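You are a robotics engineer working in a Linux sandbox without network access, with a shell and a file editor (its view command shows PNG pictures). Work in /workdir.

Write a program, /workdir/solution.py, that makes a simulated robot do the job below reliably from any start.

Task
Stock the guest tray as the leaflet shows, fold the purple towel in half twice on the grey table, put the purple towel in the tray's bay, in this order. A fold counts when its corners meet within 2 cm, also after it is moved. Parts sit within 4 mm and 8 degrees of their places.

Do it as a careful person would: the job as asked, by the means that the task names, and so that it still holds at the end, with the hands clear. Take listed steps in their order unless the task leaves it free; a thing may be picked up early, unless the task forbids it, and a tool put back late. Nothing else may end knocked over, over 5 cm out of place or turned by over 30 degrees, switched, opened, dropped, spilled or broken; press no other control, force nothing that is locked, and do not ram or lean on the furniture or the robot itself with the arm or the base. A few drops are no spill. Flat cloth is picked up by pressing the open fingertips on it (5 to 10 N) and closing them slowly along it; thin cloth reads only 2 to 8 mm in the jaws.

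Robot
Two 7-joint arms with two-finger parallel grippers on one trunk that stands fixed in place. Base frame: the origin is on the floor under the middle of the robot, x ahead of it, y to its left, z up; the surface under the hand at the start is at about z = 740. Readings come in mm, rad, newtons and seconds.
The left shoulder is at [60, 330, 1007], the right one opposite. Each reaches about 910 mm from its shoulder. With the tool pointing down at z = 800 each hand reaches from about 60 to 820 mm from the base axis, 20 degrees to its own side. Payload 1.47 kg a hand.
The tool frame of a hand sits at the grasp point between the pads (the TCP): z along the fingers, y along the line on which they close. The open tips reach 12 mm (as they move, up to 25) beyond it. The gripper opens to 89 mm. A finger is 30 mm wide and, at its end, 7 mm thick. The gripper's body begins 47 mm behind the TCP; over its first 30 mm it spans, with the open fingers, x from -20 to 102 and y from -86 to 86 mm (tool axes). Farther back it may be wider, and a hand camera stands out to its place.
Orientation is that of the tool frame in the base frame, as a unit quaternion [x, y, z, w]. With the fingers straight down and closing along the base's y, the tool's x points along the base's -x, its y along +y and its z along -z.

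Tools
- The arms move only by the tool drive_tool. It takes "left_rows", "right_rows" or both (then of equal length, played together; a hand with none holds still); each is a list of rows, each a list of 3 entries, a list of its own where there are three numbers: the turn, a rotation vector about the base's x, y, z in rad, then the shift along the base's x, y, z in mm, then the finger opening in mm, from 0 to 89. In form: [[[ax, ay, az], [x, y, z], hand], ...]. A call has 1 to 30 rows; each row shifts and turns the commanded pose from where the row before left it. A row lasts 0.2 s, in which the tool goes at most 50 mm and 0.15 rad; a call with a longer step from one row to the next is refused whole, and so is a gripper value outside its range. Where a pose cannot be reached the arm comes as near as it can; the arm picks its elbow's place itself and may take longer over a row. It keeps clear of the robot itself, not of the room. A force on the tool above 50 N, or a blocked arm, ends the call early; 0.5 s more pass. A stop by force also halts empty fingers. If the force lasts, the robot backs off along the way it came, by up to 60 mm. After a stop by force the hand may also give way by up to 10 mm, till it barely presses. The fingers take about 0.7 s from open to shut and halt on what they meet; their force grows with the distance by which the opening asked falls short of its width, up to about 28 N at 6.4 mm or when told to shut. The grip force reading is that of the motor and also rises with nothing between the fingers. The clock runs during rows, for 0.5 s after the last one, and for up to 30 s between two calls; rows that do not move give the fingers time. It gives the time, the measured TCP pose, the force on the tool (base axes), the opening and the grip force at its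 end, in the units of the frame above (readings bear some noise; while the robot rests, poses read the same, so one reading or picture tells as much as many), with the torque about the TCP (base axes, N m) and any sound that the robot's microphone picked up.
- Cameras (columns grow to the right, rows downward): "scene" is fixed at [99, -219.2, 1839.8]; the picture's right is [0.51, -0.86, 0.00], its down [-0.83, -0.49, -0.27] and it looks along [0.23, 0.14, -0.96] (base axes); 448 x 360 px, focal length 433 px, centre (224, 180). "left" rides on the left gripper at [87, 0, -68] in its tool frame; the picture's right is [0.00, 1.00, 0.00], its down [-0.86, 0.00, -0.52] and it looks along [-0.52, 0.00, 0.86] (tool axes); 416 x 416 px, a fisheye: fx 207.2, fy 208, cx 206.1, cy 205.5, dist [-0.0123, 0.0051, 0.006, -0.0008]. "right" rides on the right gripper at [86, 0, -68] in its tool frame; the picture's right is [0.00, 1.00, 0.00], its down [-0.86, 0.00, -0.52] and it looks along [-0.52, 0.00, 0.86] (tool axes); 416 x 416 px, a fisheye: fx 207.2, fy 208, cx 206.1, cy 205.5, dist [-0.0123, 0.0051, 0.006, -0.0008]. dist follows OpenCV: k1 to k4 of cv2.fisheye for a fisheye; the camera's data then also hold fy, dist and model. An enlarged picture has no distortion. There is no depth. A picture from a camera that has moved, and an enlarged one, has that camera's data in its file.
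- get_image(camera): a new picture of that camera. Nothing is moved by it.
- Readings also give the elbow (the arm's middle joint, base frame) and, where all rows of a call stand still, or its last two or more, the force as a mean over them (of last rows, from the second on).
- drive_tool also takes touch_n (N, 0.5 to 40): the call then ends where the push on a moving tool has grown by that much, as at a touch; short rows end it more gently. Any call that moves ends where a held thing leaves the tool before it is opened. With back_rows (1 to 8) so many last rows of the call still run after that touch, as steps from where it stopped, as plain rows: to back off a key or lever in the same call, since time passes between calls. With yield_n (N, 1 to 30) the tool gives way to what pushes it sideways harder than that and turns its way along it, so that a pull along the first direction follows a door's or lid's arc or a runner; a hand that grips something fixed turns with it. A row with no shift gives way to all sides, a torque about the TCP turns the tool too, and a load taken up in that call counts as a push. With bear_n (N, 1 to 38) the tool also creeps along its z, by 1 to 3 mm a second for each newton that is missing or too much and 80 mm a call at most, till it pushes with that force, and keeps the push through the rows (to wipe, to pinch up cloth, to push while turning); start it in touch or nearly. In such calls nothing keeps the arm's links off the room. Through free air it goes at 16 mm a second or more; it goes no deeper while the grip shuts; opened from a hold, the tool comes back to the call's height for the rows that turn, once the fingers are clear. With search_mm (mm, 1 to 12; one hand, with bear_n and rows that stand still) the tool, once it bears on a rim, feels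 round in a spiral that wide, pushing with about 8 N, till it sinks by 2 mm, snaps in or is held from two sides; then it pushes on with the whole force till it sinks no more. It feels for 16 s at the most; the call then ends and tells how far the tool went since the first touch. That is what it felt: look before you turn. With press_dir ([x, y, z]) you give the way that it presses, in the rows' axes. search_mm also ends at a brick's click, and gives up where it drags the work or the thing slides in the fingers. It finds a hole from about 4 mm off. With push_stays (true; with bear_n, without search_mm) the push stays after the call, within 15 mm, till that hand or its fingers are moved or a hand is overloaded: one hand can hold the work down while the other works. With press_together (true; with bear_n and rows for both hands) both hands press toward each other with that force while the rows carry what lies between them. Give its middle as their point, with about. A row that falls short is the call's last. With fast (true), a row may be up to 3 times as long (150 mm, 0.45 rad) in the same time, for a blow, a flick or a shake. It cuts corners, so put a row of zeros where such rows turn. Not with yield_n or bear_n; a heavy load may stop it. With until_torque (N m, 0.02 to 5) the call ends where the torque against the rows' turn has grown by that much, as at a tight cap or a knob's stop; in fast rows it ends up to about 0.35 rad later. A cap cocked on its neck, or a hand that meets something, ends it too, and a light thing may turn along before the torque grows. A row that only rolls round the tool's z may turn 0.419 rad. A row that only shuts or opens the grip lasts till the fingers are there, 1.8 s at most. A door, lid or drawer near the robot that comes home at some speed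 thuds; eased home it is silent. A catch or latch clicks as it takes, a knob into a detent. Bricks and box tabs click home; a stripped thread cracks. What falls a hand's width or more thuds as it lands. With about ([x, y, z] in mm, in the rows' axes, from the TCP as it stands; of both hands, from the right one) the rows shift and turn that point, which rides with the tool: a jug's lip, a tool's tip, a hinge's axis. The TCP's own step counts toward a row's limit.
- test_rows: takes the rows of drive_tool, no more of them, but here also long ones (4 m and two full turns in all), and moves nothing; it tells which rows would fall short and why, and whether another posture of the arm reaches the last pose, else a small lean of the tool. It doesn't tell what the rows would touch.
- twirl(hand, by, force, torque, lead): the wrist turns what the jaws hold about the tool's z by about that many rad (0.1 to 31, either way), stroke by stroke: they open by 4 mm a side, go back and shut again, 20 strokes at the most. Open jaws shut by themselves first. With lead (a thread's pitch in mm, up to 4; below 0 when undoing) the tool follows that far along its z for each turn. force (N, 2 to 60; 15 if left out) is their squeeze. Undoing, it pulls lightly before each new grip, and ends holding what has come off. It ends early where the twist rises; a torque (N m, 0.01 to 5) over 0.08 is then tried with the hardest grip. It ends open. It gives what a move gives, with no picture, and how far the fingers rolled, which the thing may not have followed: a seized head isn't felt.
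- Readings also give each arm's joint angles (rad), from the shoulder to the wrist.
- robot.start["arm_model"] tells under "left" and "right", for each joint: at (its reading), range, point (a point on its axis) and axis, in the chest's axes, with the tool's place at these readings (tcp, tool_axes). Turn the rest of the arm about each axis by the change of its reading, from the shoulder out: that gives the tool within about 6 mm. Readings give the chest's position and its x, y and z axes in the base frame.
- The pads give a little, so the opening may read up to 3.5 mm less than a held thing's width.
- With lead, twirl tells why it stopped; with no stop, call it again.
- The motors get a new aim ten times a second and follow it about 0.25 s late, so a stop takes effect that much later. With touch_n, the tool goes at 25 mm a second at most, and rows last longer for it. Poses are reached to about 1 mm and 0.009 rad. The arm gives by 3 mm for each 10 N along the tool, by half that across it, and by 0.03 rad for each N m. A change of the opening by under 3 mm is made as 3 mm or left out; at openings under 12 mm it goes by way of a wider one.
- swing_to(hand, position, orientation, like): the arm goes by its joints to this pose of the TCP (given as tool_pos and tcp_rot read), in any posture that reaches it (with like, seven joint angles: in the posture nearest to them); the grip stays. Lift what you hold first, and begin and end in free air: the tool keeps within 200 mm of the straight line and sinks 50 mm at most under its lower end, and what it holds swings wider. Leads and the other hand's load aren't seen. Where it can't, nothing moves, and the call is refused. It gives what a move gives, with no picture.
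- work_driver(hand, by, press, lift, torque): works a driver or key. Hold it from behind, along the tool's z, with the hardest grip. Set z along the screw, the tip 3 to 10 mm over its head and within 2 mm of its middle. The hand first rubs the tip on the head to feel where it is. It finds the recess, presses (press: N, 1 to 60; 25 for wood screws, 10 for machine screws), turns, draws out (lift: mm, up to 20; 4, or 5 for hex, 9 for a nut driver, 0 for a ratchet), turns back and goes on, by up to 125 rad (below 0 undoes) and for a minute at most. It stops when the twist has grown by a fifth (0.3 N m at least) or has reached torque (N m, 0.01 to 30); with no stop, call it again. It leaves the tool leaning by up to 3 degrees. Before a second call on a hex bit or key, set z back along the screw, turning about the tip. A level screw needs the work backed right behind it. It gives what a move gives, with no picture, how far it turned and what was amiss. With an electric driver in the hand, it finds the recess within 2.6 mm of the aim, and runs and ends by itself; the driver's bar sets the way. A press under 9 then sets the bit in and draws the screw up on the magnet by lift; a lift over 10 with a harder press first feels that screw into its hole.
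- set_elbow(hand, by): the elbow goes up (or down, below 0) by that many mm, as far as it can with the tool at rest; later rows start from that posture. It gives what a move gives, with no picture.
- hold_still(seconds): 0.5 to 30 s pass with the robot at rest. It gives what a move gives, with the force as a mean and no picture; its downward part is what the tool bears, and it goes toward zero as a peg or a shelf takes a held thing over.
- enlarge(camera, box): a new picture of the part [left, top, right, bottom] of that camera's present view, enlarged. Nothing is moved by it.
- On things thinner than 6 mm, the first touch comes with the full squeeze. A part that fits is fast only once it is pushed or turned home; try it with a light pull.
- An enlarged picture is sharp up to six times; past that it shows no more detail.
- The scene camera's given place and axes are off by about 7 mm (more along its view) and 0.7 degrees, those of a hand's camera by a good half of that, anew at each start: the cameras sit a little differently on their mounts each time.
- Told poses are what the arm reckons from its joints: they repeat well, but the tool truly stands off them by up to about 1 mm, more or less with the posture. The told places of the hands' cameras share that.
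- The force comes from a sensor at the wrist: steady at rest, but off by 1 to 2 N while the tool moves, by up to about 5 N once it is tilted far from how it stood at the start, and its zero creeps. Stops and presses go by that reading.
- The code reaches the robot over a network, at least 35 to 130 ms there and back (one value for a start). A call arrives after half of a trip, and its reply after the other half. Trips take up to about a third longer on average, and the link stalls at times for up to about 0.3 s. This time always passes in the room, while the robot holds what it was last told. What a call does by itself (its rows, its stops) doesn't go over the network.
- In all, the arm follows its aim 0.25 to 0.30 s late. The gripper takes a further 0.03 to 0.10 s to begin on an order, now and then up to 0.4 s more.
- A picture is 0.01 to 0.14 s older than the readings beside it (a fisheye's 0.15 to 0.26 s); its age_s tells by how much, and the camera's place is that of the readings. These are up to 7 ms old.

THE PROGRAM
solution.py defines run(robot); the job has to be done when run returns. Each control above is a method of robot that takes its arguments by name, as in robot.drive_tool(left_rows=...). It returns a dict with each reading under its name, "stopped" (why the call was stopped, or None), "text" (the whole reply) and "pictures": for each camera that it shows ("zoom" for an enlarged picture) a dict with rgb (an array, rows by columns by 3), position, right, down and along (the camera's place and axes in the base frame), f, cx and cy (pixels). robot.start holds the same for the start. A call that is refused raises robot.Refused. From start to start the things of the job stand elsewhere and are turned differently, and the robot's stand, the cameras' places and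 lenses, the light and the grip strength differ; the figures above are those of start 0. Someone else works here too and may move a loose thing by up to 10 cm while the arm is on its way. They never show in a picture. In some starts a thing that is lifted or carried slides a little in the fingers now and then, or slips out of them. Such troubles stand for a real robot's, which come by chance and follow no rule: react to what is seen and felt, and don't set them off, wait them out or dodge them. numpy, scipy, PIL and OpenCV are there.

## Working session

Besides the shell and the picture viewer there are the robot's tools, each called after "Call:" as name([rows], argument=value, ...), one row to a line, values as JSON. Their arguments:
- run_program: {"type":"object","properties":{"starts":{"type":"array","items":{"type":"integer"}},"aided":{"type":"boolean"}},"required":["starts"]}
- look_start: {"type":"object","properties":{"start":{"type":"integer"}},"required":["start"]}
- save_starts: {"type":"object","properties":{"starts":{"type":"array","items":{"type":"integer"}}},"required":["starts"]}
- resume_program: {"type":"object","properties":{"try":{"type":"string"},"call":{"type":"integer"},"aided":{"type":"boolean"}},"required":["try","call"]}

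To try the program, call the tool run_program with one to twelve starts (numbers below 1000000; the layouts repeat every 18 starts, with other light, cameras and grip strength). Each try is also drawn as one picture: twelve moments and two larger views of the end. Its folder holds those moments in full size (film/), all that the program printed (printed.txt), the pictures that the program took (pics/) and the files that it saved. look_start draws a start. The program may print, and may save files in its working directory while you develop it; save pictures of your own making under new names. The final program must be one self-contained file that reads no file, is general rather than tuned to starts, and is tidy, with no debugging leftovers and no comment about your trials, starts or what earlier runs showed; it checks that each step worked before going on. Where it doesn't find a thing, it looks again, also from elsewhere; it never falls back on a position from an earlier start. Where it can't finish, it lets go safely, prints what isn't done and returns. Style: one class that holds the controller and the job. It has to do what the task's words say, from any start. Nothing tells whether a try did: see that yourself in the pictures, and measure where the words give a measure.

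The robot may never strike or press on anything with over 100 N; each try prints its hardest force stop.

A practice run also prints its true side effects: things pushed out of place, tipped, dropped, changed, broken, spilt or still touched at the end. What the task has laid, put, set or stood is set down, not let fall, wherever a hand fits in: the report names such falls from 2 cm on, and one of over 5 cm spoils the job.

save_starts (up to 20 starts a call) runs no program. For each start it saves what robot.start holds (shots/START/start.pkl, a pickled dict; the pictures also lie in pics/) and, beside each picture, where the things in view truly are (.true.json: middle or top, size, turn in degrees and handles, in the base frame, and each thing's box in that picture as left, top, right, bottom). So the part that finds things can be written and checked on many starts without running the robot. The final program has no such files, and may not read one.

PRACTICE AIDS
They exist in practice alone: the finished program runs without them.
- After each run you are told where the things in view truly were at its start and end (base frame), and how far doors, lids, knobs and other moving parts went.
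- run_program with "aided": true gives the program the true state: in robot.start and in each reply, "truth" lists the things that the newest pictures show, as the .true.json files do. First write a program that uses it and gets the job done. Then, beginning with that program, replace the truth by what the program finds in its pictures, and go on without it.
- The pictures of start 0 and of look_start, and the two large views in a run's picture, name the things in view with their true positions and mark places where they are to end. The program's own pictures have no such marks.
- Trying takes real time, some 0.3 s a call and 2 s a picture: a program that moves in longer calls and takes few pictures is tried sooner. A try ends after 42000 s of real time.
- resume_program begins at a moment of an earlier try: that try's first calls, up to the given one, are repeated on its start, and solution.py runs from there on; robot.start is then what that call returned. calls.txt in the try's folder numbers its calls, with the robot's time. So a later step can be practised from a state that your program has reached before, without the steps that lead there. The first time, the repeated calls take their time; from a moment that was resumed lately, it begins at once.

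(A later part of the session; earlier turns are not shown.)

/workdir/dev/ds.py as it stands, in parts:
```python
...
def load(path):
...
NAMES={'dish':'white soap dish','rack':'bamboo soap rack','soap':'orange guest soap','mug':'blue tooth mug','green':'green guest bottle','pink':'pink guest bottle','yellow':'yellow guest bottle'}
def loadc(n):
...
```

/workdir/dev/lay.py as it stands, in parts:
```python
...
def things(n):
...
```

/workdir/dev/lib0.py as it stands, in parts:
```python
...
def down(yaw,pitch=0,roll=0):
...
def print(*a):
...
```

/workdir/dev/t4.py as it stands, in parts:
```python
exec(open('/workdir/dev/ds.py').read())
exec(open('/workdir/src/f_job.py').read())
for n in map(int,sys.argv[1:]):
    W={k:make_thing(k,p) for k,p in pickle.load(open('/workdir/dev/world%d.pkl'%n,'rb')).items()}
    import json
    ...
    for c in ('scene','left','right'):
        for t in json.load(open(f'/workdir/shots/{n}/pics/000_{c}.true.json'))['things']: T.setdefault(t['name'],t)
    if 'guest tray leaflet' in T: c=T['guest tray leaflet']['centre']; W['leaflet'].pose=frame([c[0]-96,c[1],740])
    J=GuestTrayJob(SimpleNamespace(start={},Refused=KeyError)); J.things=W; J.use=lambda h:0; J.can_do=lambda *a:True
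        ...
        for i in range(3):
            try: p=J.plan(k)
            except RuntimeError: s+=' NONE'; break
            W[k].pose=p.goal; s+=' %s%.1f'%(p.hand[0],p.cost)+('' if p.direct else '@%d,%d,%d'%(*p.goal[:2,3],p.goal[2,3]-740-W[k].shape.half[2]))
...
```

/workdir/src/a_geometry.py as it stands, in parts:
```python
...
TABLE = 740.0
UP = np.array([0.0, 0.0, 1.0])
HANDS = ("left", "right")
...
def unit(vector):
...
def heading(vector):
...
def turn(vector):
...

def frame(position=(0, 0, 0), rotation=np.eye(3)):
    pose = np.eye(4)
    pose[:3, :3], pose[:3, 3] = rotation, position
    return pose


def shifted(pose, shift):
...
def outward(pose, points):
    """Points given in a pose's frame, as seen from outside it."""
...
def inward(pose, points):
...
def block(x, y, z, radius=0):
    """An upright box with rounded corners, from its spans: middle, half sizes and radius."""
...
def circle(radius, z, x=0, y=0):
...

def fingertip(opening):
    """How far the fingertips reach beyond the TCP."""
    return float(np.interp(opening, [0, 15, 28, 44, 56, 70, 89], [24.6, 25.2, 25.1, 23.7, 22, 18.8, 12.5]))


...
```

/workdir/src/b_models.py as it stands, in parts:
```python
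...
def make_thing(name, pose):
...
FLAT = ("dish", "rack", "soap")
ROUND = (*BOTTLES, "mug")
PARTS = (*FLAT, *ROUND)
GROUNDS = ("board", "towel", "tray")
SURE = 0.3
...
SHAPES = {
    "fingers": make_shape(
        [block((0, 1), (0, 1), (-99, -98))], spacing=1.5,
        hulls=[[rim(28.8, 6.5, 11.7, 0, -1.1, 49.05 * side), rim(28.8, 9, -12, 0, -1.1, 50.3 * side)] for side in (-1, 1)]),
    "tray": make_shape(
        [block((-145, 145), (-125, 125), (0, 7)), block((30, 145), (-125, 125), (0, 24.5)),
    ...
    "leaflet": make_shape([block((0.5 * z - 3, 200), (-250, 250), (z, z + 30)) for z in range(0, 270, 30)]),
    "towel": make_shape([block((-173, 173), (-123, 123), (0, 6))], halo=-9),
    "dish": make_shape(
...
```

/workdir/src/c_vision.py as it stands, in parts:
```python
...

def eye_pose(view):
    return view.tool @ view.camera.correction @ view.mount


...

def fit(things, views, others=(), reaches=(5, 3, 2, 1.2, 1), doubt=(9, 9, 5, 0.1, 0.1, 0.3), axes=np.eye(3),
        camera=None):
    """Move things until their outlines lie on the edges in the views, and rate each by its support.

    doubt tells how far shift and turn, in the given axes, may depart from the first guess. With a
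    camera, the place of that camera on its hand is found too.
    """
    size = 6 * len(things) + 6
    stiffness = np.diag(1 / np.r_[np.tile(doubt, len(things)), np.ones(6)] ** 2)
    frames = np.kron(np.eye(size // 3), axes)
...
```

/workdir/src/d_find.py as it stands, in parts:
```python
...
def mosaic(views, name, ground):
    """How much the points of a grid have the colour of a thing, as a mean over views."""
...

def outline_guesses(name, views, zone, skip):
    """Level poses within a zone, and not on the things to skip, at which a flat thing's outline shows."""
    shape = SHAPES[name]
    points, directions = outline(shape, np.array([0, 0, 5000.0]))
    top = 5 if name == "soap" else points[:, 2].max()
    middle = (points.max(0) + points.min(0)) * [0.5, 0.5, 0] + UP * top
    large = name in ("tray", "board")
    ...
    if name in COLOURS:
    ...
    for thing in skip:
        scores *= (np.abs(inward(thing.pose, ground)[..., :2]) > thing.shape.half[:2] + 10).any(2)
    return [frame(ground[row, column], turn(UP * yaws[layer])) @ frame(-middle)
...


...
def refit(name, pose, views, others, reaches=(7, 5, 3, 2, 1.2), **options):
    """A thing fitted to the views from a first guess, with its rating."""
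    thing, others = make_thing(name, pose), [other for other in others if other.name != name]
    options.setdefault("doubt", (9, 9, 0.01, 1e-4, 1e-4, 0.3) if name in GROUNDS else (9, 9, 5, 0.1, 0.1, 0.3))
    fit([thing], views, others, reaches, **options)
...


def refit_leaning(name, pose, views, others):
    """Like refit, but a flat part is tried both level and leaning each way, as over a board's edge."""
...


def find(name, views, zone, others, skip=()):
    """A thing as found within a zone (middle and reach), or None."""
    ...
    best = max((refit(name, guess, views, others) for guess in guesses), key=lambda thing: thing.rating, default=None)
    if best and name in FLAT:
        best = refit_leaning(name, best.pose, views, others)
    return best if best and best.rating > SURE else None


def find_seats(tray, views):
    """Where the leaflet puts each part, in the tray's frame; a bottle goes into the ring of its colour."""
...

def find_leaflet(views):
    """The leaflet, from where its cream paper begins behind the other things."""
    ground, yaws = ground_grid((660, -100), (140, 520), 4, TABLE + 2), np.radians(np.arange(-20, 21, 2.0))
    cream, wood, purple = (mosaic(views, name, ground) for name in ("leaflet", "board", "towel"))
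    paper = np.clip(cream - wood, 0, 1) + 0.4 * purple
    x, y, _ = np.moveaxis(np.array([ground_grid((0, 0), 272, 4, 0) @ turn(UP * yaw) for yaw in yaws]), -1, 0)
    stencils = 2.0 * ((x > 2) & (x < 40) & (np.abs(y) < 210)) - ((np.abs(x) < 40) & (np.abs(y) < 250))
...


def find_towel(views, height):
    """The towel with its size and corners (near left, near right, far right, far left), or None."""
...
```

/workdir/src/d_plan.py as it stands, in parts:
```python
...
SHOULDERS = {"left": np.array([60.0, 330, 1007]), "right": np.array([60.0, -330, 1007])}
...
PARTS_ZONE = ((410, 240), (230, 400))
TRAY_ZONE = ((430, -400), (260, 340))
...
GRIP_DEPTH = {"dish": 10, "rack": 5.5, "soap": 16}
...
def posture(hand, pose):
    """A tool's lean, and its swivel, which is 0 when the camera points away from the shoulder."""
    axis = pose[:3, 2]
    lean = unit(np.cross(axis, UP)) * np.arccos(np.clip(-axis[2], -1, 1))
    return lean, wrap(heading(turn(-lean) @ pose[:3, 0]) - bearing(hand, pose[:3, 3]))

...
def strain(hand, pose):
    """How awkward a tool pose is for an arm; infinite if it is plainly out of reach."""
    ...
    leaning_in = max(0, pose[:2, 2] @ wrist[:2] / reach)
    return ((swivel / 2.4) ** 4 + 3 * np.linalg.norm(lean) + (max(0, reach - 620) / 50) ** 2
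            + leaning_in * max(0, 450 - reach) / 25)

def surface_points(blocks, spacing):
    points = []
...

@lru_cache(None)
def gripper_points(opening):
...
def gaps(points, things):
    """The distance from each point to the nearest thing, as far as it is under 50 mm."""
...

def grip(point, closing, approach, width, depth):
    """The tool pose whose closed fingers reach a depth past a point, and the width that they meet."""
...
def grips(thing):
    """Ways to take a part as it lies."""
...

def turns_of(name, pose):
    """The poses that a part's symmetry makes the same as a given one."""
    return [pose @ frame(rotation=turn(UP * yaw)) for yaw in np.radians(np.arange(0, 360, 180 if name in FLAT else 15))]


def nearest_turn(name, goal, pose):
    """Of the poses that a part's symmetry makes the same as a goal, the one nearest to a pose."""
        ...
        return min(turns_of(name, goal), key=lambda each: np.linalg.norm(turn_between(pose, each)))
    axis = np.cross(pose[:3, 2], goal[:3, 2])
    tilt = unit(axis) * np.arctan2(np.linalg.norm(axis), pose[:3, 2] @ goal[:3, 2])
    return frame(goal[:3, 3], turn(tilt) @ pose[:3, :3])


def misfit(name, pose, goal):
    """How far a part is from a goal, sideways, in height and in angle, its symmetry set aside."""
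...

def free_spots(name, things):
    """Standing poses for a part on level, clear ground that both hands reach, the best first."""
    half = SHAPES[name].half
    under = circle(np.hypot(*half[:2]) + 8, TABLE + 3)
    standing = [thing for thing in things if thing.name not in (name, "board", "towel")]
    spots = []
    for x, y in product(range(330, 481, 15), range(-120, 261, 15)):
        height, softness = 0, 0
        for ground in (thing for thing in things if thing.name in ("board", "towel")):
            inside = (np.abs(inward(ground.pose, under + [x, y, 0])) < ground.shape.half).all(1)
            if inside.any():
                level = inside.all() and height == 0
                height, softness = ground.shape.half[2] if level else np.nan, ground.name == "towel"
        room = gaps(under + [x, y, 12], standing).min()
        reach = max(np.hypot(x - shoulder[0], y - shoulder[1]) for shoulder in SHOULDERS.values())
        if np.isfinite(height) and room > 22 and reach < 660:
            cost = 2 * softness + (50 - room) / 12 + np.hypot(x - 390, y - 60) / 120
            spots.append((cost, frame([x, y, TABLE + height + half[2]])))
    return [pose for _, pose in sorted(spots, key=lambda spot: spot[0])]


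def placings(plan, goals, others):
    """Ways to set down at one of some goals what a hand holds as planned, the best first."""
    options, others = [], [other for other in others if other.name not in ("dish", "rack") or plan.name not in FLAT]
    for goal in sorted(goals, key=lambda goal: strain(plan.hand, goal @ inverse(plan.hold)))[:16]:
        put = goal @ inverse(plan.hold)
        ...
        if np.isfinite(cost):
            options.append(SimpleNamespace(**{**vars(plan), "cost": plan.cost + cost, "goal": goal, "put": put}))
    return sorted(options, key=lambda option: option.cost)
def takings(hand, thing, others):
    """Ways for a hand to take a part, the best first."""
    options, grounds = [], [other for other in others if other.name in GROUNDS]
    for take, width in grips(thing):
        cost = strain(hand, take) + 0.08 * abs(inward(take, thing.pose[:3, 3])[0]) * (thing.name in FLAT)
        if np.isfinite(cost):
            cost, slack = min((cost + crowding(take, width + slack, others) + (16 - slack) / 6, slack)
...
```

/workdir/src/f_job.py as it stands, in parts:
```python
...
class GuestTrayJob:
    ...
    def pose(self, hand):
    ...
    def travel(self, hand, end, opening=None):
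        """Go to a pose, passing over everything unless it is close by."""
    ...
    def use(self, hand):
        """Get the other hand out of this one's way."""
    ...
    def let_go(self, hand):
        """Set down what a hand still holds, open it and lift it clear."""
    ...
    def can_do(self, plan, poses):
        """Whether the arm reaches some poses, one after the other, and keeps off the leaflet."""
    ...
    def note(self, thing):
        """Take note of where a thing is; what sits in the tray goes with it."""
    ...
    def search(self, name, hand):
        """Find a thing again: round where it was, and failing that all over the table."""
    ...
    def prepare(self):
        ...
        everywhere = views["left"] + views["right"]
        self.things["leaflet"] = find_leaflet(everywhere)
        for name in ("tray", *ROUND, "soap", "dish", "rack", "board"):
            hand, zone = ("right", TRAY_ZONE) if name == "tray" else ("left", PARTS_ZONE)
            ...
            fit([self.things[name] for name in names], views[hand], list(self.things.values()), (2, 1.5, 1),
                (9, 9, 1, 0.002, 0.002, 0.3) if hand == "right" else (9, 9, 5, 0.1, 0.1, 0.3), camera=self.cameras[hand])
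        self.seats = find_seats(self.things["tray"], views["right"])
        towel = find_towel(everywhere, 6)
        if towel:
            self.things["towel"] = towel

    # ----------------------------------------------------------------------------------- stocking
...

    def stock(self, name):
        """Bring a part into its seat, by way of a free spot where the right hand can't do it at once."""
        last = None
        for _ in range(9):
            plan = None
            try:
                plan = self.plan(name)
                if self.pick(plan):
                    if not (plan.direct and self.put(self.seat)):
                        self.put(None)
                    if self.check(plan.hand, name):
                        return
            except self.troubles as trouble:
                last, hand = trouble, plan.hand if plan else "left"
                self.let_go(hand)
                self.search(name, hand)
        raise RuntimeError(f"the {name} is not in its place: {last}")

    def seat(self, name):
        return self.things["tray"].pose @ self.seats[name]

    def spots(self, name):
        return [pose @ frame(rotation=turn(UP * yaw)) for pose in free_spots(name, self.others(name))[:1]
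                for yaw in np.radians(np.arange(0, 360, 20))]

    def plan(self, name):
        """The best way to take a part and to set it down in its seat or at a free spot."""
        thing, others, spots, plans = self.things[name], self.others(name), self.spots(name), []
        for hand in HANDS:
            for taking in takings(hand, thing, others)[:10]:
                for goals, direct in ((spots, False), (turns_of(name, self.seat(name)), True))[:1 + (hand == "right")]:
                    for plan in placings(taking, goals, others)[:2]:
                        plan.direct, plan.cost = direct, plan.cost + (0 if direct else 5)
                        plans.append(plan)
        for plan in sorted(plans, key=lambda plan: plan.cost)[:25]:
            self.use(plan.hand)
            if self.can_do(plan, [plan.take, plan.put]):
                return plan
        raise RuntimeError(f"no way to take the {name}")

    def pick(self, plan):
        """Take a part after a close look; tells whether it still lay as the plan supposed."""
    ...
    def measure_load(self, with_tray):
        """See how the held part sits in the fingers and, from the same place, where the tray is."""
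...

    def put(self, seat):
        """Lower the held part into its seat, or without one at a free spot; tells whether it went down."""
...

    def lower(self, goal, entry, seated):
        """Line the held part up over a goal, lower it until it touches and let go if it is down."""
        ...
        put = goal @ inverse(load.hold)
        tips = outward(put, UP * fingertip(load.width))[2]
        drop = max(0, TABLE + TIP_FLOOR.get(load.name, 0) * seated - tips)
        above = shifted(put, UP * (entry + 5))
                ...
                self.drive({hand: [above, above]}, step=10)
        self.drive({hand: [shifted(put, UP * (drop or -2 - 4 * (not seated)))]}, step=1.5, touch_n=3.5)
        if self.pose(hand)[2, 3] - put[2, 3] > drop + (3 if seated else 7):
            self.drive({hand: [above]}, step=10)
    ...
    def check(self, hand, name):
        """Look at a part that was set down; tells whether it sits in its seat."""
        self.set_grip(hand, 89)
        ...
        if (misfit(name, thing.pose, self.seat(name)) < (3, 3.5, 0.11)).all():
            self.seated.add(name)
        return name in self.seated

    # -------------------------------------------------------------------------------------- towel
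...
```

```bash
cd /workdir; cat > dev/t5.py <<'E'
exec(open('/workdir/dev/ds.py').read())
import json
def world(n):
    W={k:make_thing(k,p) for k,p in pickle.load(open('/workdir/dev/world%d.pkl'%n,'rb')).items()}
    T={}
    for c in ('scene','left','right'):
        for t in json.load(open(f'/workdir/shots/{n}/pics/000_{c}.true.json'))['things']: T.setdefault(t['name'],t)
    if 'guest tray leaflet' in T: c=T['guest tray leaflet']['centre']; W['leaflet'].pose=frame([c[0]-96,c[1],740])
    return W,T
for n,k in ((5,'pink'),(6,'dish'),(7,'yellow'),(9,'dish'),(9,'green'),(10,'rack'),(11,'rack'),(14,'rack')):
    W,T=world(n); t=W[k]; O=[x for m,x in W.items() if m!=k and m not in PARTS[:PARTS.index(k)]]
    print(n,k,t.pose[:3,3],t.pose[:3,2],T.get(NAMES[k],{}).get('centre'),T.get(NAMES[k],{}).get('tilt'),len(free_spots(k,O)))
    for take,w in grips(t)[:10:1 if k in BOTTLES else 3]:
        P=outward(take,gripper_points(round(w+10)))
        print('   ',[round(strain(h,take),1) for h in HANDS],'table %.1f'%(P[:,2].min()-740),{o.name:round(gaps(P,[o]).min(),1) for o in O if gaps(P,[o]).min()<6})
E
OMP_NUM_THREADS=1 python3 dev/t5.py
```

```text
5 pink [468.9  512.83 750.  ] [-0.02  1.    0.05] [470.0, 508.0, 754.0] 90 133
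    [np.float64(1.5), inf] table 0.8 {}
    [np.float64(1.1), inf] table 0.8 {}
    [np.float64(2.3), inf] table 0.7 {}
    [np.float64(1.8), inf] table 0.7 {}
    [np.float64(2.9), inf] table 0.5 {}
    [np.float64(2.4), inf] table -12.2 {}
    [np.float64(3.5), inf] table 0.4 {}
    [np.float64(3.0), inf] table -34.3 {}
    [np.float64(4.1), inf] table 0.2 {}
    [np.float64(3.6), inf] table -55.0 {}
6 dish [417.64 293.59 754.51] [0. 0. 1.] [419.0, 293.0, 758.0] 0 0
    [np.float64(1.6), inf] table 15.8 {}
    [np.float64(0.0), inf] table 15.8 {}
7 yellow [398.92  88.56 756.96] [ 0.05 -0.99 -0.09] [399.0, 89.0, 758.0] 90 144
    [np.float64(1.8), np.float64(1.1)] table 6.5 {'towel': np.float64(0.5)}
    [np.float64(1.1), np.float64(2.0)] table 6.5 {'towel': np.float64(0.5)}
    [np.float64(2.6), np.float64(2.0)] table 6.4 {'towel': np.float64(0.4)}
    [np.float64(1.8), np.float64(3.0)] table 6.4 {'towel': np.float64(0.4)}
    [np.float64(3.2), np.float64(3.0)] table 6.3 {'towel': np.float64(0.3)}
    [np.float64(2.4), np.float64(3.9)] table -6.5 {'towel': np.float64(0.0)}
    [np.float64(3.8), np.float64(3.8)] table 6.2 {'towel': np.float64(0.2)}
    [np.float64(3.0), np.float64(4.7)] table -28.5 {'towel': np.float64(0.2)}
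    [np.float64(4.5), np.float64(4.5)] table 6.0 {'towel': np.float64(0.0)}
    [np.float64(3.6), np.float64(5.4)] table -49.3 {'towel': np.float64(-2.6)}
9 dish [359.39 421.75 751.41] [ 0.12 -0.07  0.99] [362.0, 419.0, 756.0] 10 0
    [inf, inf] table 7.0 {'board': np.float64(-2.0)}
    [np.float64(0.4), inf] table 7.1 {'board': np.float64(-1.9)}
9 green [410.54  34.58 755.27] [ 0.04 -1.   -0.03] [412.0, 34.0, 758.0] 91 135
    [np.float64(1.9), np.float64(1.1)] table 5.3 {'towel': np.float64(-0.7)}
    [np.float64(1.1), np.float64(2.0)] table 5.3 {'towel': np.float64(-0.7)}
    [np.float64(2.7), np.float64(2.2)] table 5.2 {'towel': np.float64(-0.8)}
    [np.float64(1.8), np.float64(3.1)] table 5.2 {'towel': np.float64(-0.8)}
    [np.float64(3.3), np.float64(3.0)] table 5.1 {'towel': np.float64(-0.9)}
    [np.float64(2.4), np.float64(3.9)] table -7.7 {'towel': np.float64(-0.9)}
    [np.float64(4.2), np.float64(3.7)] table 5.0 {'towel': np.float64(-1.0)}
    [np.float64(3.3), np.float64(4.5)] table -29.8 {'towel': np.float64(-1.0)}
    [np.float64(5.7), np.float64(4.2)] table 4.8 {'towel': np.float64(-1.2)}
    [np.float64(4.7), np.float64(5.0)] table -50.5 {'towel': np.float64(-2.7)}
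10 rack [435.92 261.13 748.8 ] [0.32 0.03 0.95] [437.0, 260.0, 750.0] 17 108
    [np.float64(1.1), inf] table -2.3 {}
    [np.float64(1.4), inf] table -2.3 {'pink': np.float64(5.7)}
    [inf, inf] table 5.6 {'board': np.float64(0.9)}
    [np.float64(1.0), inf] table 5.7 {'board': np.float64(1.3)}
11 rack [406.55 295.67 753.86] [ 0. -0.  1.] [407.0, 295.0, 753.0] 0 99
    [np.float64(0.1), inf] table 14.3 {'mug': np.float64(-7.8), 'board': np.float64(5.3)}
    [np.float64(0.3), inf] table 14.3 {'yellow': np.float64(0.4), 'board': np.float64(5.3)}
    [inf, inf] table 16.2 {'mug': np.float64(-9.5), 'yellow': np.float64(3.0)}
    [np.float64(0.0), inf] table 16.2 {'mug': np.float64(-9.5), 'yellow': np.float64(2.1)}
14 rack [438.81 323.4  746.91] [ 0.31 -0.01  0.95] [439.0, 322.0, 750.0] 17 107
    [np.float64(1.1), inf] table -3.6 {}
    [np.float64(1.1), inf] table -3.6 {}
    [inf, inf] table 4.4 {'board': np.float64(1.1)}
    [np.float64(1.0), inf] table 4.4 {'board': np.float64(0.5)}
```

```bash
cd /workdir; python3 - <<'E'
p='src/b_models.py'; s=open(p).read()
s=s.replace('''block((-173, 173), (-123, 123), (0, 6))''','''block((-173, 173), (-123, 123), (0, 4))''')
open(p,'w').write(s)

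p='src/d_find.py'; s=open(p).read()
i=s.index('def refit_leaning'); j=s.index('def find(')
s=s[:i]+'''def ground_height(points, things):
    """The height of the table, or of the board, towel or tray on it, under each of some points."""
    heights = np.full(len(points), TABLE)
    for ground in (thing for thing in things if thing.name in GROUNDS):
        for solid in ground.shape.blocks:
            over = (np.abs(inward(ground.pose, points) - solid[:3]) < solid[3:6])[:, :2].all(1)
            heights[over] = np.maximum(heights[over], TABLE + solid[2] + solid[5])
    return heights


def levelled(name, pose, others):
    """The nearest pose in which a part rests level on the ground under its middle."""
    axis, half = pose[:3, 2], SHAPES[name].half
    standing = abs(axis[2]) > 0.7
    rotation = turn(arc_between(axis, UP * np.sign(axis[2]) if standing else unit(axis * [1, 1, 0]))) @ pose[:3, :3]
    height = ground_height(pose[None, :3, 3], others)[0] + (half[2] if standing else half[0] - 3 * (name == "mug"))
    return frame([*pose[:2, 3], height], rotation)


def refit_resting(name, pose, views, others):
    """Like refit, but a part is tried both level and leaning, as it does over the board's edge."""
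    tries = [refit(name, pose, views, others)]
    level = levelled(name, tries[0].pose, others)
    if name in FLAT:
        tries += [refit(name, level @ frame(rotation=turn(lean)), views, others)
                  for lean in ([0.22, 0, 0], [-0.22, 0, 0], [0, 0.22, 0], [0, -0.22, 0])]
    best = max(tries, key=lambda thing: thing.rating)
    resting = refit(name, level, views, others, doubt=LEVEL_DOUBT)
    if resting.rating > 0.88 * best.rating:
        return resting
    points = outward(best.pose, surface_points(best.shape.blocks, 8))
    sunk = (ground_height(points, [other for other in others if other.name != "tray"]) - points[:, 2]).max()
    best.pose = shifted(best.pose, UP * np.clip(sunk - 1, 0, 4))
    return best


'''+s[j:]
s=s.replace('''    if best and name in FLAT:
        best = refit_leaning(name, best.pose, views, others)''','''    if best and name in PARTS:
        best = refit_resting(name, best.pose, views, others)''')
s=s.replace('''options.setdefault("doubt", (9, 9, 0.01, 1e-4, 1e-4, 0.3) if name in GROUNDS else (9, 9, 5, 0.1, 0.1, 0.3))''','''options.setdefault("doubt", LEVEL_DOUBT if name in GROUNDS else FREE_DOUBT)''')
open(p,'w').write(s)

p='src/c_vision.py'; s=open(p).read()
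s=s.replace('''def eye_pose(view):''','''# How far the shift and the turn of a free thing, and of one that rests level, may be from a guess.
FREE_DOUBT = (9, 9, 5, 0.1, 0.1, 0.3)
LEVEL_DOUBT = (9, 9, 0.01, 1e-4, 1e-4, 0.3)


def eye_pose(view):''')
s=s.replace('''def fit(things, views, others=(), reaches=(5, 3, 2, 1.2, 1), doubt=(9, 9, 5, 0.1, 0.1, 0.3), axes=np.eye(3),
        camera=None):''','''def fit(things, views, others=(), reaches=(5, 3, 2, 1.2, 1), doubt=FREE_DOUBT, axes=np.eye(3), camera=None):''')
open(p,'w').write(s)

p='src/d_plan.py'; s=open(p).read()
i=s.index('def surface_points'); j=s.index('@lru_cache')
sp=s[i:j]; s=s[:i]+s[j:]
s=s.replace('''    axis = np.cross(pose[:3, 2], goal[:3, 2])
    tilt = unit(axis) * np.arctan2(np.linalg.norm(axis), pose[:3, 2] @ goal[:3, 2])
    return frame(goal[:3, 3], turn(tilt) @ pose[:3, :3])
''','''    return frame(goal[:3, 3], turn(arc_between(pose[:3, 2], goal[:3, 2])) @ pose[:3, :3])
''')
s=s.replace('''    axis = pose[:3, 2]
    lean = unit(np.cross(axis, UP)) * np.arccos(np.clip(-axis[2], -1, 1))
''','''    lean = arc_between(-UP, pose[:3, 2])
''')
s=s.replace('''    return ((swivel / 2.4) ** 4 + 3 * np.linalg.norm(lean) + (max''','''    return ((swivel / 2.4) ** 4 + np.linalg.norm(lean) + 3 * lean @ lean + (max''')
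i=s.index('def grip('); j=s.index('def turns_of')
s=s[:i]+'''def grip(point, closing, down, pitch, width, depth):
    """A tool pose, pitched about its closing line, whose fingers shut on a width and reach past a point."""
    approach = turn(closing * pitch) @ down
    reach = (depth - 15 * abs(np.sin(pitch))) / np.cos(pitch)
    rotation = np.c_[np.cross(closing, approach), closing, approach]
    return frame(point + approach * (reach - fingertip(width)), rotation)


def grips(thing):
    """Ways to take a part as it lies: the tool's pose, the width met and how poor the hold is."""
    pose, half, found = thing.pose, thing.shape.half, []
    if thing.name in FLAT:
        for axis, way, aside, pitch in product((1, 0), (1, -1), (0, 9, -9), (0, 0.2, -0.2)):
            point, width = outward(pose, UP * half[2]) + aside * pose[:3, 1 - axis], 2 * half[axis]
            if width < 76:
                take = grip(point, way * pose[:3, axis], -pose[:3, 2], pitch, width, GRIP_DEPTH[thing.name])
                found.append((take, width, 0.08 * abs(aside) + 5 * abs(pitch)))
    elif pose[2, 2] > 0.7:
        point, width = outward(pose, UP * (26 if thing.name == "mug" else 14)), 2 * half[0]
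        for yaw, pitch in product(np.radians(np.arange(0, 360, 15)), (0, 0.4, -0.4)):
            closing = unit(np.cross(pose[:3, 2], turn(UP * yaw)[0]))
            found.append((grip(point, closing, -pose[:3, 2], pitch, width, 11 + 12 * abs(pitch)), width, 0))
    else:
        point, width = outward(pose, UP * 8), 2 * half[0]
        for pitch, way in product((0.35, 0.6, 0.8, 1.0), (1, -1)):
            closing = way * unit(np.cross(UP, pose[:3, 2]))
            found.append((grip(point, closing, -UP, way * pitch, width, min(half[0] - 3.5, 20)), width, 0))
    return found


'''+s[j:]
i=s.index('def free_spots'); j=s.index('def placings')
s=s[:i]+'''def free_spots(name, things):
    """A few standing poses for a part on clear ground that both hands reach, the best first."""
    half = SHAPES[name].half
    under = circle(np.hypot(*half[:2]) + 4, TABLE + 15)
    standing = [thing for thing in things if thing.name not in ("board", "towel")]
    rated, spots = [], []
    for x, y in product(range(330, 511, 15), range(-150, 261, 15)):
        heights = ground_height(under + [x, y, 0], things) - TABLE
        room = gaps(under + [x, y, 0], standing).min()
        reach = max(np.hypot(x - shoulder[0], y - shoulder[1]) for shoulder in SHOULDERS.values())
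        if np.ptp(heights) < (5 if name in FLAT else 1) and heights.max() < 10 and room > 10 and reach < 660:
            cost = (np.ptp(heights) / 2 + (heights.max() == 4) * (1 if name in FLAT else 3) + (50 - room) / 10
                    + np.hypot(x - 390, y - 60) / 120)
            rated.append((cost, (x, y, TABLE + heights.max() + half[2])))
    for _, place in sorted(rated):
        if len(spots) < 4 and all(np.linalg.norm(spot[:3, 3] - place) > 50 for spot in spots):
            spots.append(frame(place))
    return spots


'''+s[j:]
s=s.replace('''def placings(plan, goals, others):
    """Ways to set down at one of some goals what a hand holds as planned, the best first."""
    options, others = [], [other for other in others if other.name not in ("dish", "rack") or plan.name not in FLAT]
''','''def placings(plan, place, others, direct):
    """Ways to set down in its seat, or at a free spot, what a hand holds as planned, the best first."""
    options, goals = [], turns_of(plan.name, place, direct)
    if direct and plan.name in FLAT:
        others = [other for other in others if other.name not in FLAT]
''')
s=s.replace('''            options.append(SimpleNamespace(**{**vars(plan), "cost": plan.cost + cost, "goal": goal, "put": put}))''','''            cost += plan.cost + (0 if direct else 5)
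            options.append(SimpleNamespace(**{**vars(plan), "cost": cost, "goal": goal, "put": put, "direct": direct}))''')
s=s.replace('''def turns_of(name, pose):
    """The poses that a part's symmetry makes the same as a given one."""
    return [pose @ frame(rotation=turn(UP * yaw)) for yaw in np.radians(np.arange(0, 360, 180 if name in FLAT else 15))]
''','''def turns_of(name, pose, alike=True):
    """A pose turned about its upright; if alike, only as the part's symmetry makes it look the same."""
    step = 180 if alike and name in FLAT else 15
    return [pose @ frame(rotation=turn(UP * yaw)) for yaw in np.radians(np.arange(0, 360, step))]
''')
s=s.replace('''    for take, width in grips(thing):
        cost = strain(hand, take) + 0.08 * abs(inward(take, thing.pose[:3, 3])[0]) * (thing.name in FLAT)
''','''    for take, width, cost in grips(thing):
        cost += strain(hand, take)
''')
open(p,'w').write(s)

p='src/a_geometry.py'; s=open(p).read()
s=s.replace('''def frame(position''','''def arc_between(first, second):
    """The shortest rotation vector that takes one direction to another."""
    axis = np.cross(first, second)
    return unit(axis) * np.arctan2(np.linalg.norm(axis), first @ second)


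def frame(position''')
s=s.replace('def fingertip(',sp+'def fingertip(')
open(p,'w').write(s)

p='src/f_job.py'; s=open(p).read()
s=s.replace('refit_leaning','refit_resting')
s=s.replace('''(9, 9, 1, 0.002, 0.002, 0.3) if hand == "right" else (9, 9, 5, 0.1, 0.1, 0.3), camera=self.cameras[hand])
        self.seats = find_seats(self.things["tray"], views["right"])
        towel = find_towel(everywhere, 6)
        if towel:
            self.things["towel"] = towel
''','''LEVEL_DOUBT if hand == "right" else FREE_DOUBT, camera=self.cameras[hand])
        self.seats = find_seats(self.things["tray"], views["right"])
        towel = find_towel(everywhere, 6)
        if towel:
            self.note(towel)
        for name in PARTS:
            thing = refit_resting(name, self.things[name].pose, views["left"], self.others(name))
            if thing.rating > SURE:
                self.note(thing)
''')
i=s.index('    def stock(self'); j=s.index('    def pick(')
s=s[:i]+'''    def stock(self, name):
        """Bring a part into its seat, by way of a free spot where the right hand can't do it at once."""
        last = "it does not sit right"
        for _ in range(9):
            plan = self.plan(name, True) or self.plan(self.nearest_loose(name), False)
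            if not plan:
                raise RuntimeError(f"no way to take the {name}")
            try:
                if self.pick(plan):
                    if not (plan.direct and self.put(True)):
                        self.put(False)
                    self.check(plan.hand, plan.name)
            except self.troubles as trouble:
                last = trouble
                self.let_go(plan.hand)
                self.search(plan.name, plan.hand)
            if name in self.seated:
                return
        raise RuntimeError(f"the {name} is not in its place: {last}")

    def seat(self, name):
        return self.things["tray"].pose @ self.seats[name]

    def nearest_loose(self, name):
        return min((other for other in PARTS if other != name and other not in self.seated), default=name,
                   key=lambda other: np.linalg.norm((self.things[other].pose - self.things[name].pose)[:2, 3]))

    def plan(self, name, to_seat):
        """The best way to take a part and to set it down in its seat or at a free spot, or None."""
        others = self.others(name)
        takes = [take for hand in HANDS for take in takings(hand, self.things[name], others)[:10]]
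        plans = [plan for take in takes if to_seat and take.hand == "right"
                 for plan in placings(take, self.seat(name), others, True)[:2]]
        for spot in free_spots(name, others) or [None]:
            if spot is not None:
                plans += [plan for take in takes for plan in placings(take, spot, others, False)[:1]]
            for plan in sorted(plans, key=lambda plan: plan.cost)[:20]:
                self.use(plan.hand)
                if self.can_do(plan, [plan.take, plan.put]):
                    return plan
            plans = []
        return None

'''+s[j:]
i=s.index('    def put('); j=s.index('    def lower(')
s=s[:i]+'''    def put(self, direct):
        """Lower the held part into its seat, or else at a free spot; tells whether it went down."""
        load, name, hand = self.load, self.load.name, self.load.hand
        entry = 18 if direct and name in ("rack", *ROUND) else 6
        for _ in range(6):
            load.take, others = self.pose(hand), self.others(name)
            plan = next((plan for place in ([self.seat(name)] if direct else free_spots(name, others))
                         for plan in placings(load, place, others, direct)[:6] if self.can_do(plan, [plan.put])), None)
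            if not plan:
                break
            self.travel(hand, shifted(plan.put, UP * (entry + 14)))
            self.measure_load(direct)
            goal = nearest_turn(name, self.seat(name) if direct else plan.goal, self.things[name].pose)
            sideways, _, angle = misfit(name, self.things[name].pose, goal)
            if sideways < 5 and angle < 0.12 and self.lower(goal, entry, direct):
                return True
        if not direct:
            raise RuntimeError(f"no room to set the {name} down")
        return False

'''+s[j:]
s=s.replace('''        tips = outward(put, UP * fingertip(load.width))[2]
''','''        tips = outward(put, gripper_points(round(load.width)))[:, 2].min()
''')
s=s.replace('''def lower(self, goal, entry, seated)''','''def lower(self, goal, entry, direct)''').replace('* seated - tips','* direct - tips').replace('(not seated)','(not direct)').replace('(3 if seated else 7)','(3 if direct else 7)')
s=s.replace('''"""Look at a part that was set down; tells whether it sits in its seat."""''','''"""Look at a part that was set down, and whether it sits in its seat."""''').replace('''            self.seated.add(name)
        return name in self.seated
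''','''            self.seated.add(name)
''')
open(p,'w').write(s)
E
cat > dev/t2.py <<'E'
exec(open('/workdir/dev/ds.py').read())
cv2.setNumThreads(1)
for n in map(int,sys.argv[1:]):
    V,C,T=loadc(n); W=[v for v in V if v.tag=='L']; F={}; A=[v for v in V if v.fisheye is not None]
    F['tray']=find('tray',[v for v in V if v.tag=='over'],TRAY_ZONE,[]); F['leaflet']=l=find_leaflet(A); t=find_towel(A,6)
    s='%2d leaf %s %.0f towel %s %.2f err %.0f'%(n,(l.pose[:2,3]-T['guest tray leaflet']['centre'][:2]+[96.5,0]).round(),np.degrees(heading(l.pose[:3,0])),t.size.round(),t.rating,np.abs(t.corners-T['purple towel']['own_corners'])[:,:2].max())
    for k in (*ROUND,'soap','dish','rack','board'): F[k]=find(k,W,PARTS_ZONE,list(F.values()),[F['tray']])
    F['towel']=t
    fit([F[k] for k in (*ROUND,'soap','rack')],W,list(F.values()),(2,1.5,1),camera=C['left'])
    for k in PARTS: F[k]=refit_resting(k,F[k].pose,W,list(F.values()))
    pickle.dump({k:v.pose for k,v in F.items()},open('/workdir/dev/world%d.pkl'%n,'wb'))
    for k in PARTS:
        tt=T[NAMES[k]]; s+=' %s %.0f,%.0f,%.0f'%(k[:2],np.linalg.norm(F[k].pose[:2,3]-tt['centre'][:2]),F[k].pose[2,3]-tt['centre'][2],np.degrees(np.arccos(min(1,F[k].pose[2,2])))-tt['tilt'])
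    print(s,flush=True)
E
sed -i 's/try: p=J.plan(k)/p=J.plan(k,True)/; s/except RuntimeError: s+=/if not p: s+=/' dev/t4.py
export OMP_NUM_THREADS=1
(python3 dev/t2.py 0 1 2 3 4 5 6 7 8 > dev/o1.txt &  python3 dev/t2.py 9 10 11 12 13 14 15 16 17 > dev/o2.txt; wait); cat dev/o1.txt dev/o2.txt
```

```text
 0 leaf [0. 4.] -2 towel [349. 246.] 0.95 err 5 di 1,0,0 ra 0,0,0 so 0,-0,0 ye 1,-0,0 pi 0,0,0 gr 0,0,0 mu 0,-0,0
 1 leaf [-144.  -18.] -2 towel [346. 249.] 0.96 err 8 di 1,0,0 ra 1,1,0 so 1,0,0 ye 1,-0,0 pi 2,0,0 gr 1,0,0 mu 2,0,0
 2 leaf [4. 3.] 0 towel [348. 247.] 0.96 err 5 di 0,1,3 ra 1,0,0 so 1,-0,0 ye 1,0,0 pi 1,0,0 gr 1,0,0 mu 1,-0,0
 3 leaf [2. 0.] -2 towel [347. 246.] 0.97 err 5 di 1,0,0 ra 1,0,0 so 1,-0,0 ye 1,-0,0 pi 1,-0,0 gr 1,0,0 mu 1,-0,0
 4 leaf [2. 0.] 0 towel [351. 244.] 0.93 err 5 di 1,0,0 ra 1,-1,-0 so 1,-0,0 ye 0,-1,-2 pi 1,-0,0 gr 1,0,0 mu 1,-0,0
 5 leaf [20. 54.] -8 towel [356. 249.] 0.96 err 19 di 2,0,0 ra 1,1,0 so 1,1,1 ye 1,0,1 pi 2,-0,0 gr 1,0,0 mu 2,-0,0
 6 leaf [0. 0.] 0 towel [347. 247.] 0.96 err 4 di 1,-0,0 ra 0,-0,1 so 2,-0,0 ye 3,0,0 pi 1,1,0 gr 1,0,0 mu 1,0,0
 7 leaf [2. 2.] 0 towel [351. 246.] 0.94 err 5 di 1,-0,-3 ra 0,0,0 so 0,-0,0 ye 1,-0,0 pi 1,-0,0 gr 1,-0,0 mu 1,0,0
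 8 leaf [12.  6.] -6 towel [356. 247.] 0.97 err 15 di 0,0,0 ra 0,0,0 so 0,1,-0 ye 0,-0,0 pi 0,-0,0 gr 1,-0,0 mu 0,-0,0
 9 leaf [ 0. 36.] -2 towel [348. 246.] 0.94 err 5 di 4,-2,-0 ra 1,0,0 so 1,-0,0 ye 1,-1,0 pi 3,-0,-0 gr 2,-0,-1 mu 1,-0,0
10 leaf [ 2. -3.] -2 towel [346. 248.] 0.97 err 6 di 1,0,1 ra 1,-1,2 so 1,-0,0 ye 1,0,0 pi 1,-0,0 gr 1,-0,0 mu 1,-0,0
11 leaf [6. 0.] -4 towel [349. 246.] 0.97 err 7 di 1,1,3 ra 0,0,0 so 0,-0,0 ye 0,-0,0 pi 0,-0,0 gr 1,0,-0 mu 1,0,0
12 leaf [-54. -28.] 20 towel [344. 248.] 0.97 err 4 di 1,-1,1 ra 1,1,0 so 1,0,0 ye 0,-0,0 pi 1,0,0 gr 1,0,0 mu 0,0,0
13 leaf [6. 0.] -2 towel [356. 247.] 0.95 err 16 di 0,0,0 ra 1,0,0 so 1,-0,0 ye 1,0,0 pi 1,-0,0 gr 2,-0,0 mu 1,0,0
14 leaf [2. 8.] -2 towel [345. 249.] 0.96 err 6 di 1,0,0 ra 1,-1,1 so 1,-0,0 ye 2,-0,0 pi 1,-0,0 gr 1,-0,0 mu 1,-0,0
15 leaf [6. 0.] -2 towel [347. 259.] 0.91 err 10 di 1,2,6 ra 2,1,0 so 1,0,0 ye 1,-0,0 pi 1,0,0 gr 1,-0,0 mu 0,-0,0
16 leaf [2. 0.] -2 towel [348. 247.] 0.97 err 7 di 1,0,0 ra 1,1,0 so 1,-0,0 ye 2,0,0 pi 1,0,0 gr 1,0,0 mu 1,0,0
17 leaf [0. 0.] -2 towel [347. 248.] 0.96 err 4 di 2,0,0 ra 0,0,0 so 1,1,6 ye 0,-0,0 pi 1,0,-0 gr 0,-0,0 mu 1,0,0
```

```bash
cd /workdir; export OMP_NUM_THREADS=1; (python3 dev/t4.py 0 1 2 3 4 5 6 7 8 > dev/o1.txt &  python3 dev/t4.py 9 10 11 12 13 14 15 16 17 > dev/o2.txt; wait); cat dev/o1.txt dev/o2.txt
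```

```text
 0 | dish l5.0@390,30,4 r0.5 | rack l5.0@390,45,4 r0.4 | soap r2.0 | yellow r0.0 | pink r1.8 | green r0.0 | mug r0.4 t19
 1 | dish r3.7 | rack r4.1 | soap r0.3 | yellow l10.6@495,45,0 r0.0 | pink r0.1 | green r0.1 | mug r0.0 t16
 2 | dish l5.1@510,90,0 r0.2 | rack r2.4 | soap r0.5 | yellow r0.0 | pink r0.0 | green r0.0 | mug r0.0 t17
 3 | dish l5.1@390,60,4 r0.3 | rack l5.3@390,60,4 r0.2 | soap l6.8@390,60,4 r0.2 | yellow r0.7 | pink r0.1 | green l5.0@435,-90,0 r0.0 | mug r2.1 t20
 4 | dish l5.1@330,45,4 r0.4 | rack l5.4@345,30,4 r0.4 | soap r1.3 | yellow r0.0 | pink l14.8@345,165,9 r0.0 | green r0.0 | mug r0.6 t19
 5 | dish l5.8@480,30,4 r0.0 | rack r0.3 | soap r3.3 | yellow r6.0 | pink l10.6@390,195,9 r0.0 | green r2.2 | mug l5.0@390,210,9 r0.1 t16
 6 | dish r3.5 | rack r2.6 | soap r0.0 | yellow r5.8 | pink r0.0 | green r0.0 | mug r0.0 t12
 7 | dish l5.2@465,-45,4 r0.2 | rack l5.0@360,-135,0 r0.3 | soap r2.7 | yellow r5.7 | pink r0.0 | green r2.6 | mug r1.1 t15
 8 | dish l5.0@390,60,4 r0.2 | rack l5.3@390,60,4 r0.1 | soap r2.4 | yellow r0.1 | pink r1.1 | green l12.0@360,195,9 r0.0 | mug r2.0 t15
 9 | dish NONE | rack l5.4@510,-45,4 r0.1 | soap r0.9 | yellow r0.0 | pink l10.7@345,135,9 r0.0 | green r5.9 | mug r0.5 t14
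10 | dish l5.6@390,15,4 r0.4 | rack l7.4@510,135,0 r0.5 | soap r2.1 | yellow r0.0 | pink r3.3 | green r0.1 | mug r0.0 t17
11 | dish r4.7 | rack r3.7 | soap r0.7 | yellow l5.0@480,105,0 r0.0 | pink r0.0 | green r5.4 | mug r0.1 t14
12 | dish l5.1@420,15,4 r0.1 | rack r3.6 | soap r2.4 | yellow l10.8@465,105,0 r0.0 | pink r0.0 | green r0.0 | mug r0.0 t16
13 | dish l5.0@390,60,4 r0.2 | rack l5.2@390,60,4 r0.1 | soap r5.2 | yellow r0.0 | pink r0.7 | green l10.7@345,-105,0 r0.0 | mug r2.1 t16
14 | dish l5.2@390,0,4 r0.4 | rack l6.7@390,15,4 r0.3 | soap r1.5 | yellow l12.3@480,120,0 r0.0 | pink r0.0 | green r0.1 | mug r0.0 t18
15 | dish l5.1@390,30,4 r0.3 | rack l5.0@390,45,4 r0.3 | soap l5.1@390,45,4 r0.0 | yellow r5.5 | pink r0.0 | green r2.0 | mug r2.1 t17
16 | dish l5.0@360,0,4 r0.1 | rack r3.4 | soap r0.9 | yellow r0.0 | pink r0.0 | green r0.0 | mug l5.0@390,165,9 r0.0 t16
17 | dish l5.0@390,-30,4 r0.1 | rack l5.0@390,-15,4 r0.2 | soap l5.2@390,-15,4 r0.2 | yellow r0.0 | pink r6.1 | green r0.3 | mug r1.9 t17
```

```bash
cd /workdir; python3 - <<'E'
p='src/d_find.py'; s=open(p).read()
s=s.replace('''def find_leaflet(views):
    """The leaflet, from where its cream paper begins behind the other things."""''','''def find_leaflet(views, tray):
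    """The leaflet, from where its cream and brown paper begins behind the other things."""''')
s=s.replace('''    cream, wood, purple = (mosaic(views, name, ground) for name in ("leaflet", "board", "towel"))
    paper = np.clip(cream - wood, 0, 1) + 0.4 * purple
''','''    paper = np.maximum(mosaic(views, "leaflet", ground), mosaic(views, "board", ground)) * beside(tray, ground, 30)
''')
s=s.replace('''(np.abs(inward(thing.pose, ground)[..., :2]) > thing.shape.half[:2] + 10).any(2)''','''beside(thing, ground, 10)''')
s=s.replace('''def outline_guesses(''','''def beside(thing, points, margin):
    """Which points lie off the ground that a level thing covers."""
    return (np.abs(inward(thing.pose, points)) > thing.shape.half + margin)[..., :2].any(-1)


def outline_guesses(''')
open(p,'w').write(s)
p='src/f_job.py'; s=open(p).read()
s=s.replace('''        self.things["leaflet"] = find_leaflet(everywhere)
''','')
s=s.replace('''        self.seats = find_seats(''','''        self.note(find_leaflet(everywhere, self.things["tray"]))
        self.seats = find_seats(''')
open(p,'w').write(s)
p='src/d_plan.py'; s=open(p).read()
s=s.replace('+ 5 * abs(pitch)','+ 8 * abs(pitch)').replace('(0 if direct else 5)','(0 if direct else 4)')
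open(p,'w').write(s)
E
sed -i 's/find_leaflet(A)/find_leaflet(A,F["tray"])/' dev/t2.py
cat > dev/t3.py <<'E'
exec(open('/workdir/dev/ds.py').read())
for n in map(int,sys.argv[1:]):
    V,C,T=loadc(n); A=[v for v in V if v.fisheye is not None]; l=find_leaflet(A,make_thing('tray',pickle.load(open('/workdir/dev/world%d.pkl'%n,'rb'))['tray']))
    print('%2d leaf %s %.0f'%(n,(l.pose[:2,3]-T['guest tray leaflet']['centre'][:2]+[96.5,0]).round(),np.degrees(heading(l.pose[:3,0]))),end='; ')
E
export OMP_NUM_THREADS=1
(python3 dev/t3.py 0 1 2 3 4 5 6 7 8 > dev/o1.txt &  python3 dev/t3.py 9 10 11 12 13 14 15 16 17 > dev/o2.txt; wait); cat dev/o1.txt dev/o2.txt
sed -i "s/^for n,k in .*/for n,k in ((9,'dish'),):/; s/for take,w in/for take,w,_ in/; s/\[:10:1 if k in BOTTLES else 3\]//" dev/t5.py; python3 dev/t5.py
```

```text
 0 leaf [0. 4.] -2;  1 leaf [48. 14.] -10;  2 leaf [0. 3.] -2;  3 leaf [6. 0.] -2;  4 leaf [2. 0.] 0;  5 leaf [16. 26.] -8;  6 leaf [0. 0.] 0;  7 leaf [-2. -2.] 2;  8 leaf [12.  6.] -6;  9 leaf [-4. 32.] -2; 10 leaf [ 6. -3.] -2; 11 leaf [10.  0.] -4; 12 leaf [-2.  0.] -2; 13 leaf [10.  0.] -4; 14 leaf [2. 8.] -2; 15 leaf [6. 0.] -2; 16 leaf [2. 0.] -2; 17 leaf [0. 0.] -2; 9 dish [359.09 421.73 753.63] [ 0.13 -0.1   0.99] [362.0, 419.0, 756.0] 10 4
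    [inf, inf] table 8.0 {'board': np.float64(-1.0)}
    [inf, inf] table 8.0 {'board': np.float64(-1.0)}
    [inf, inf] table 9.6 {'board': np.float64(0.6)}
    [inf, inf] table 7.4 {'board': np.float64(-1.6)}
    [inf, inf] table 7.4 {'board': np.float64(-1.6)}
    [inf, inf] table 9.0 {'board': np.float64(-0.0)}
    [inf, inf] table 8.6 {'board': np.float64(-0.4)}
    [inf, inf] table 8.6 {'board': np.float64(-0.4)}
    [inf, inf] table 10.2 {'board': np.float64(1.2)}
    [np.float64(0.3), inf] table 7.9 {'board': np.float64(-1.1)}
    [np.float64(0.8), inf] table 9.9 {'board': np.float64(0.9)}
    [np.float64(0.6), inf] table 8.8 {'board': np.float64(-0.2)}
    [np.float64(0.3), inf] table 7.3 {'board': np.float64(-1.7)}
    [np.float64(0.8), inf] table 9.2 {'board': np.float64(0.2)}
    [np.float64(0.6), inf] table 8.1 {'board': np.float64(-0.9)}
    [np.float64(0.3), inf] table 8.6 {'board': np.float64(-0.4)}
    [np.float64(0.8), inf] table 10.5 {'board': np.float64(1.5)}
    [np.float64(0.6), inf] table 9.4 {'board': np.float64(0.4)}
```

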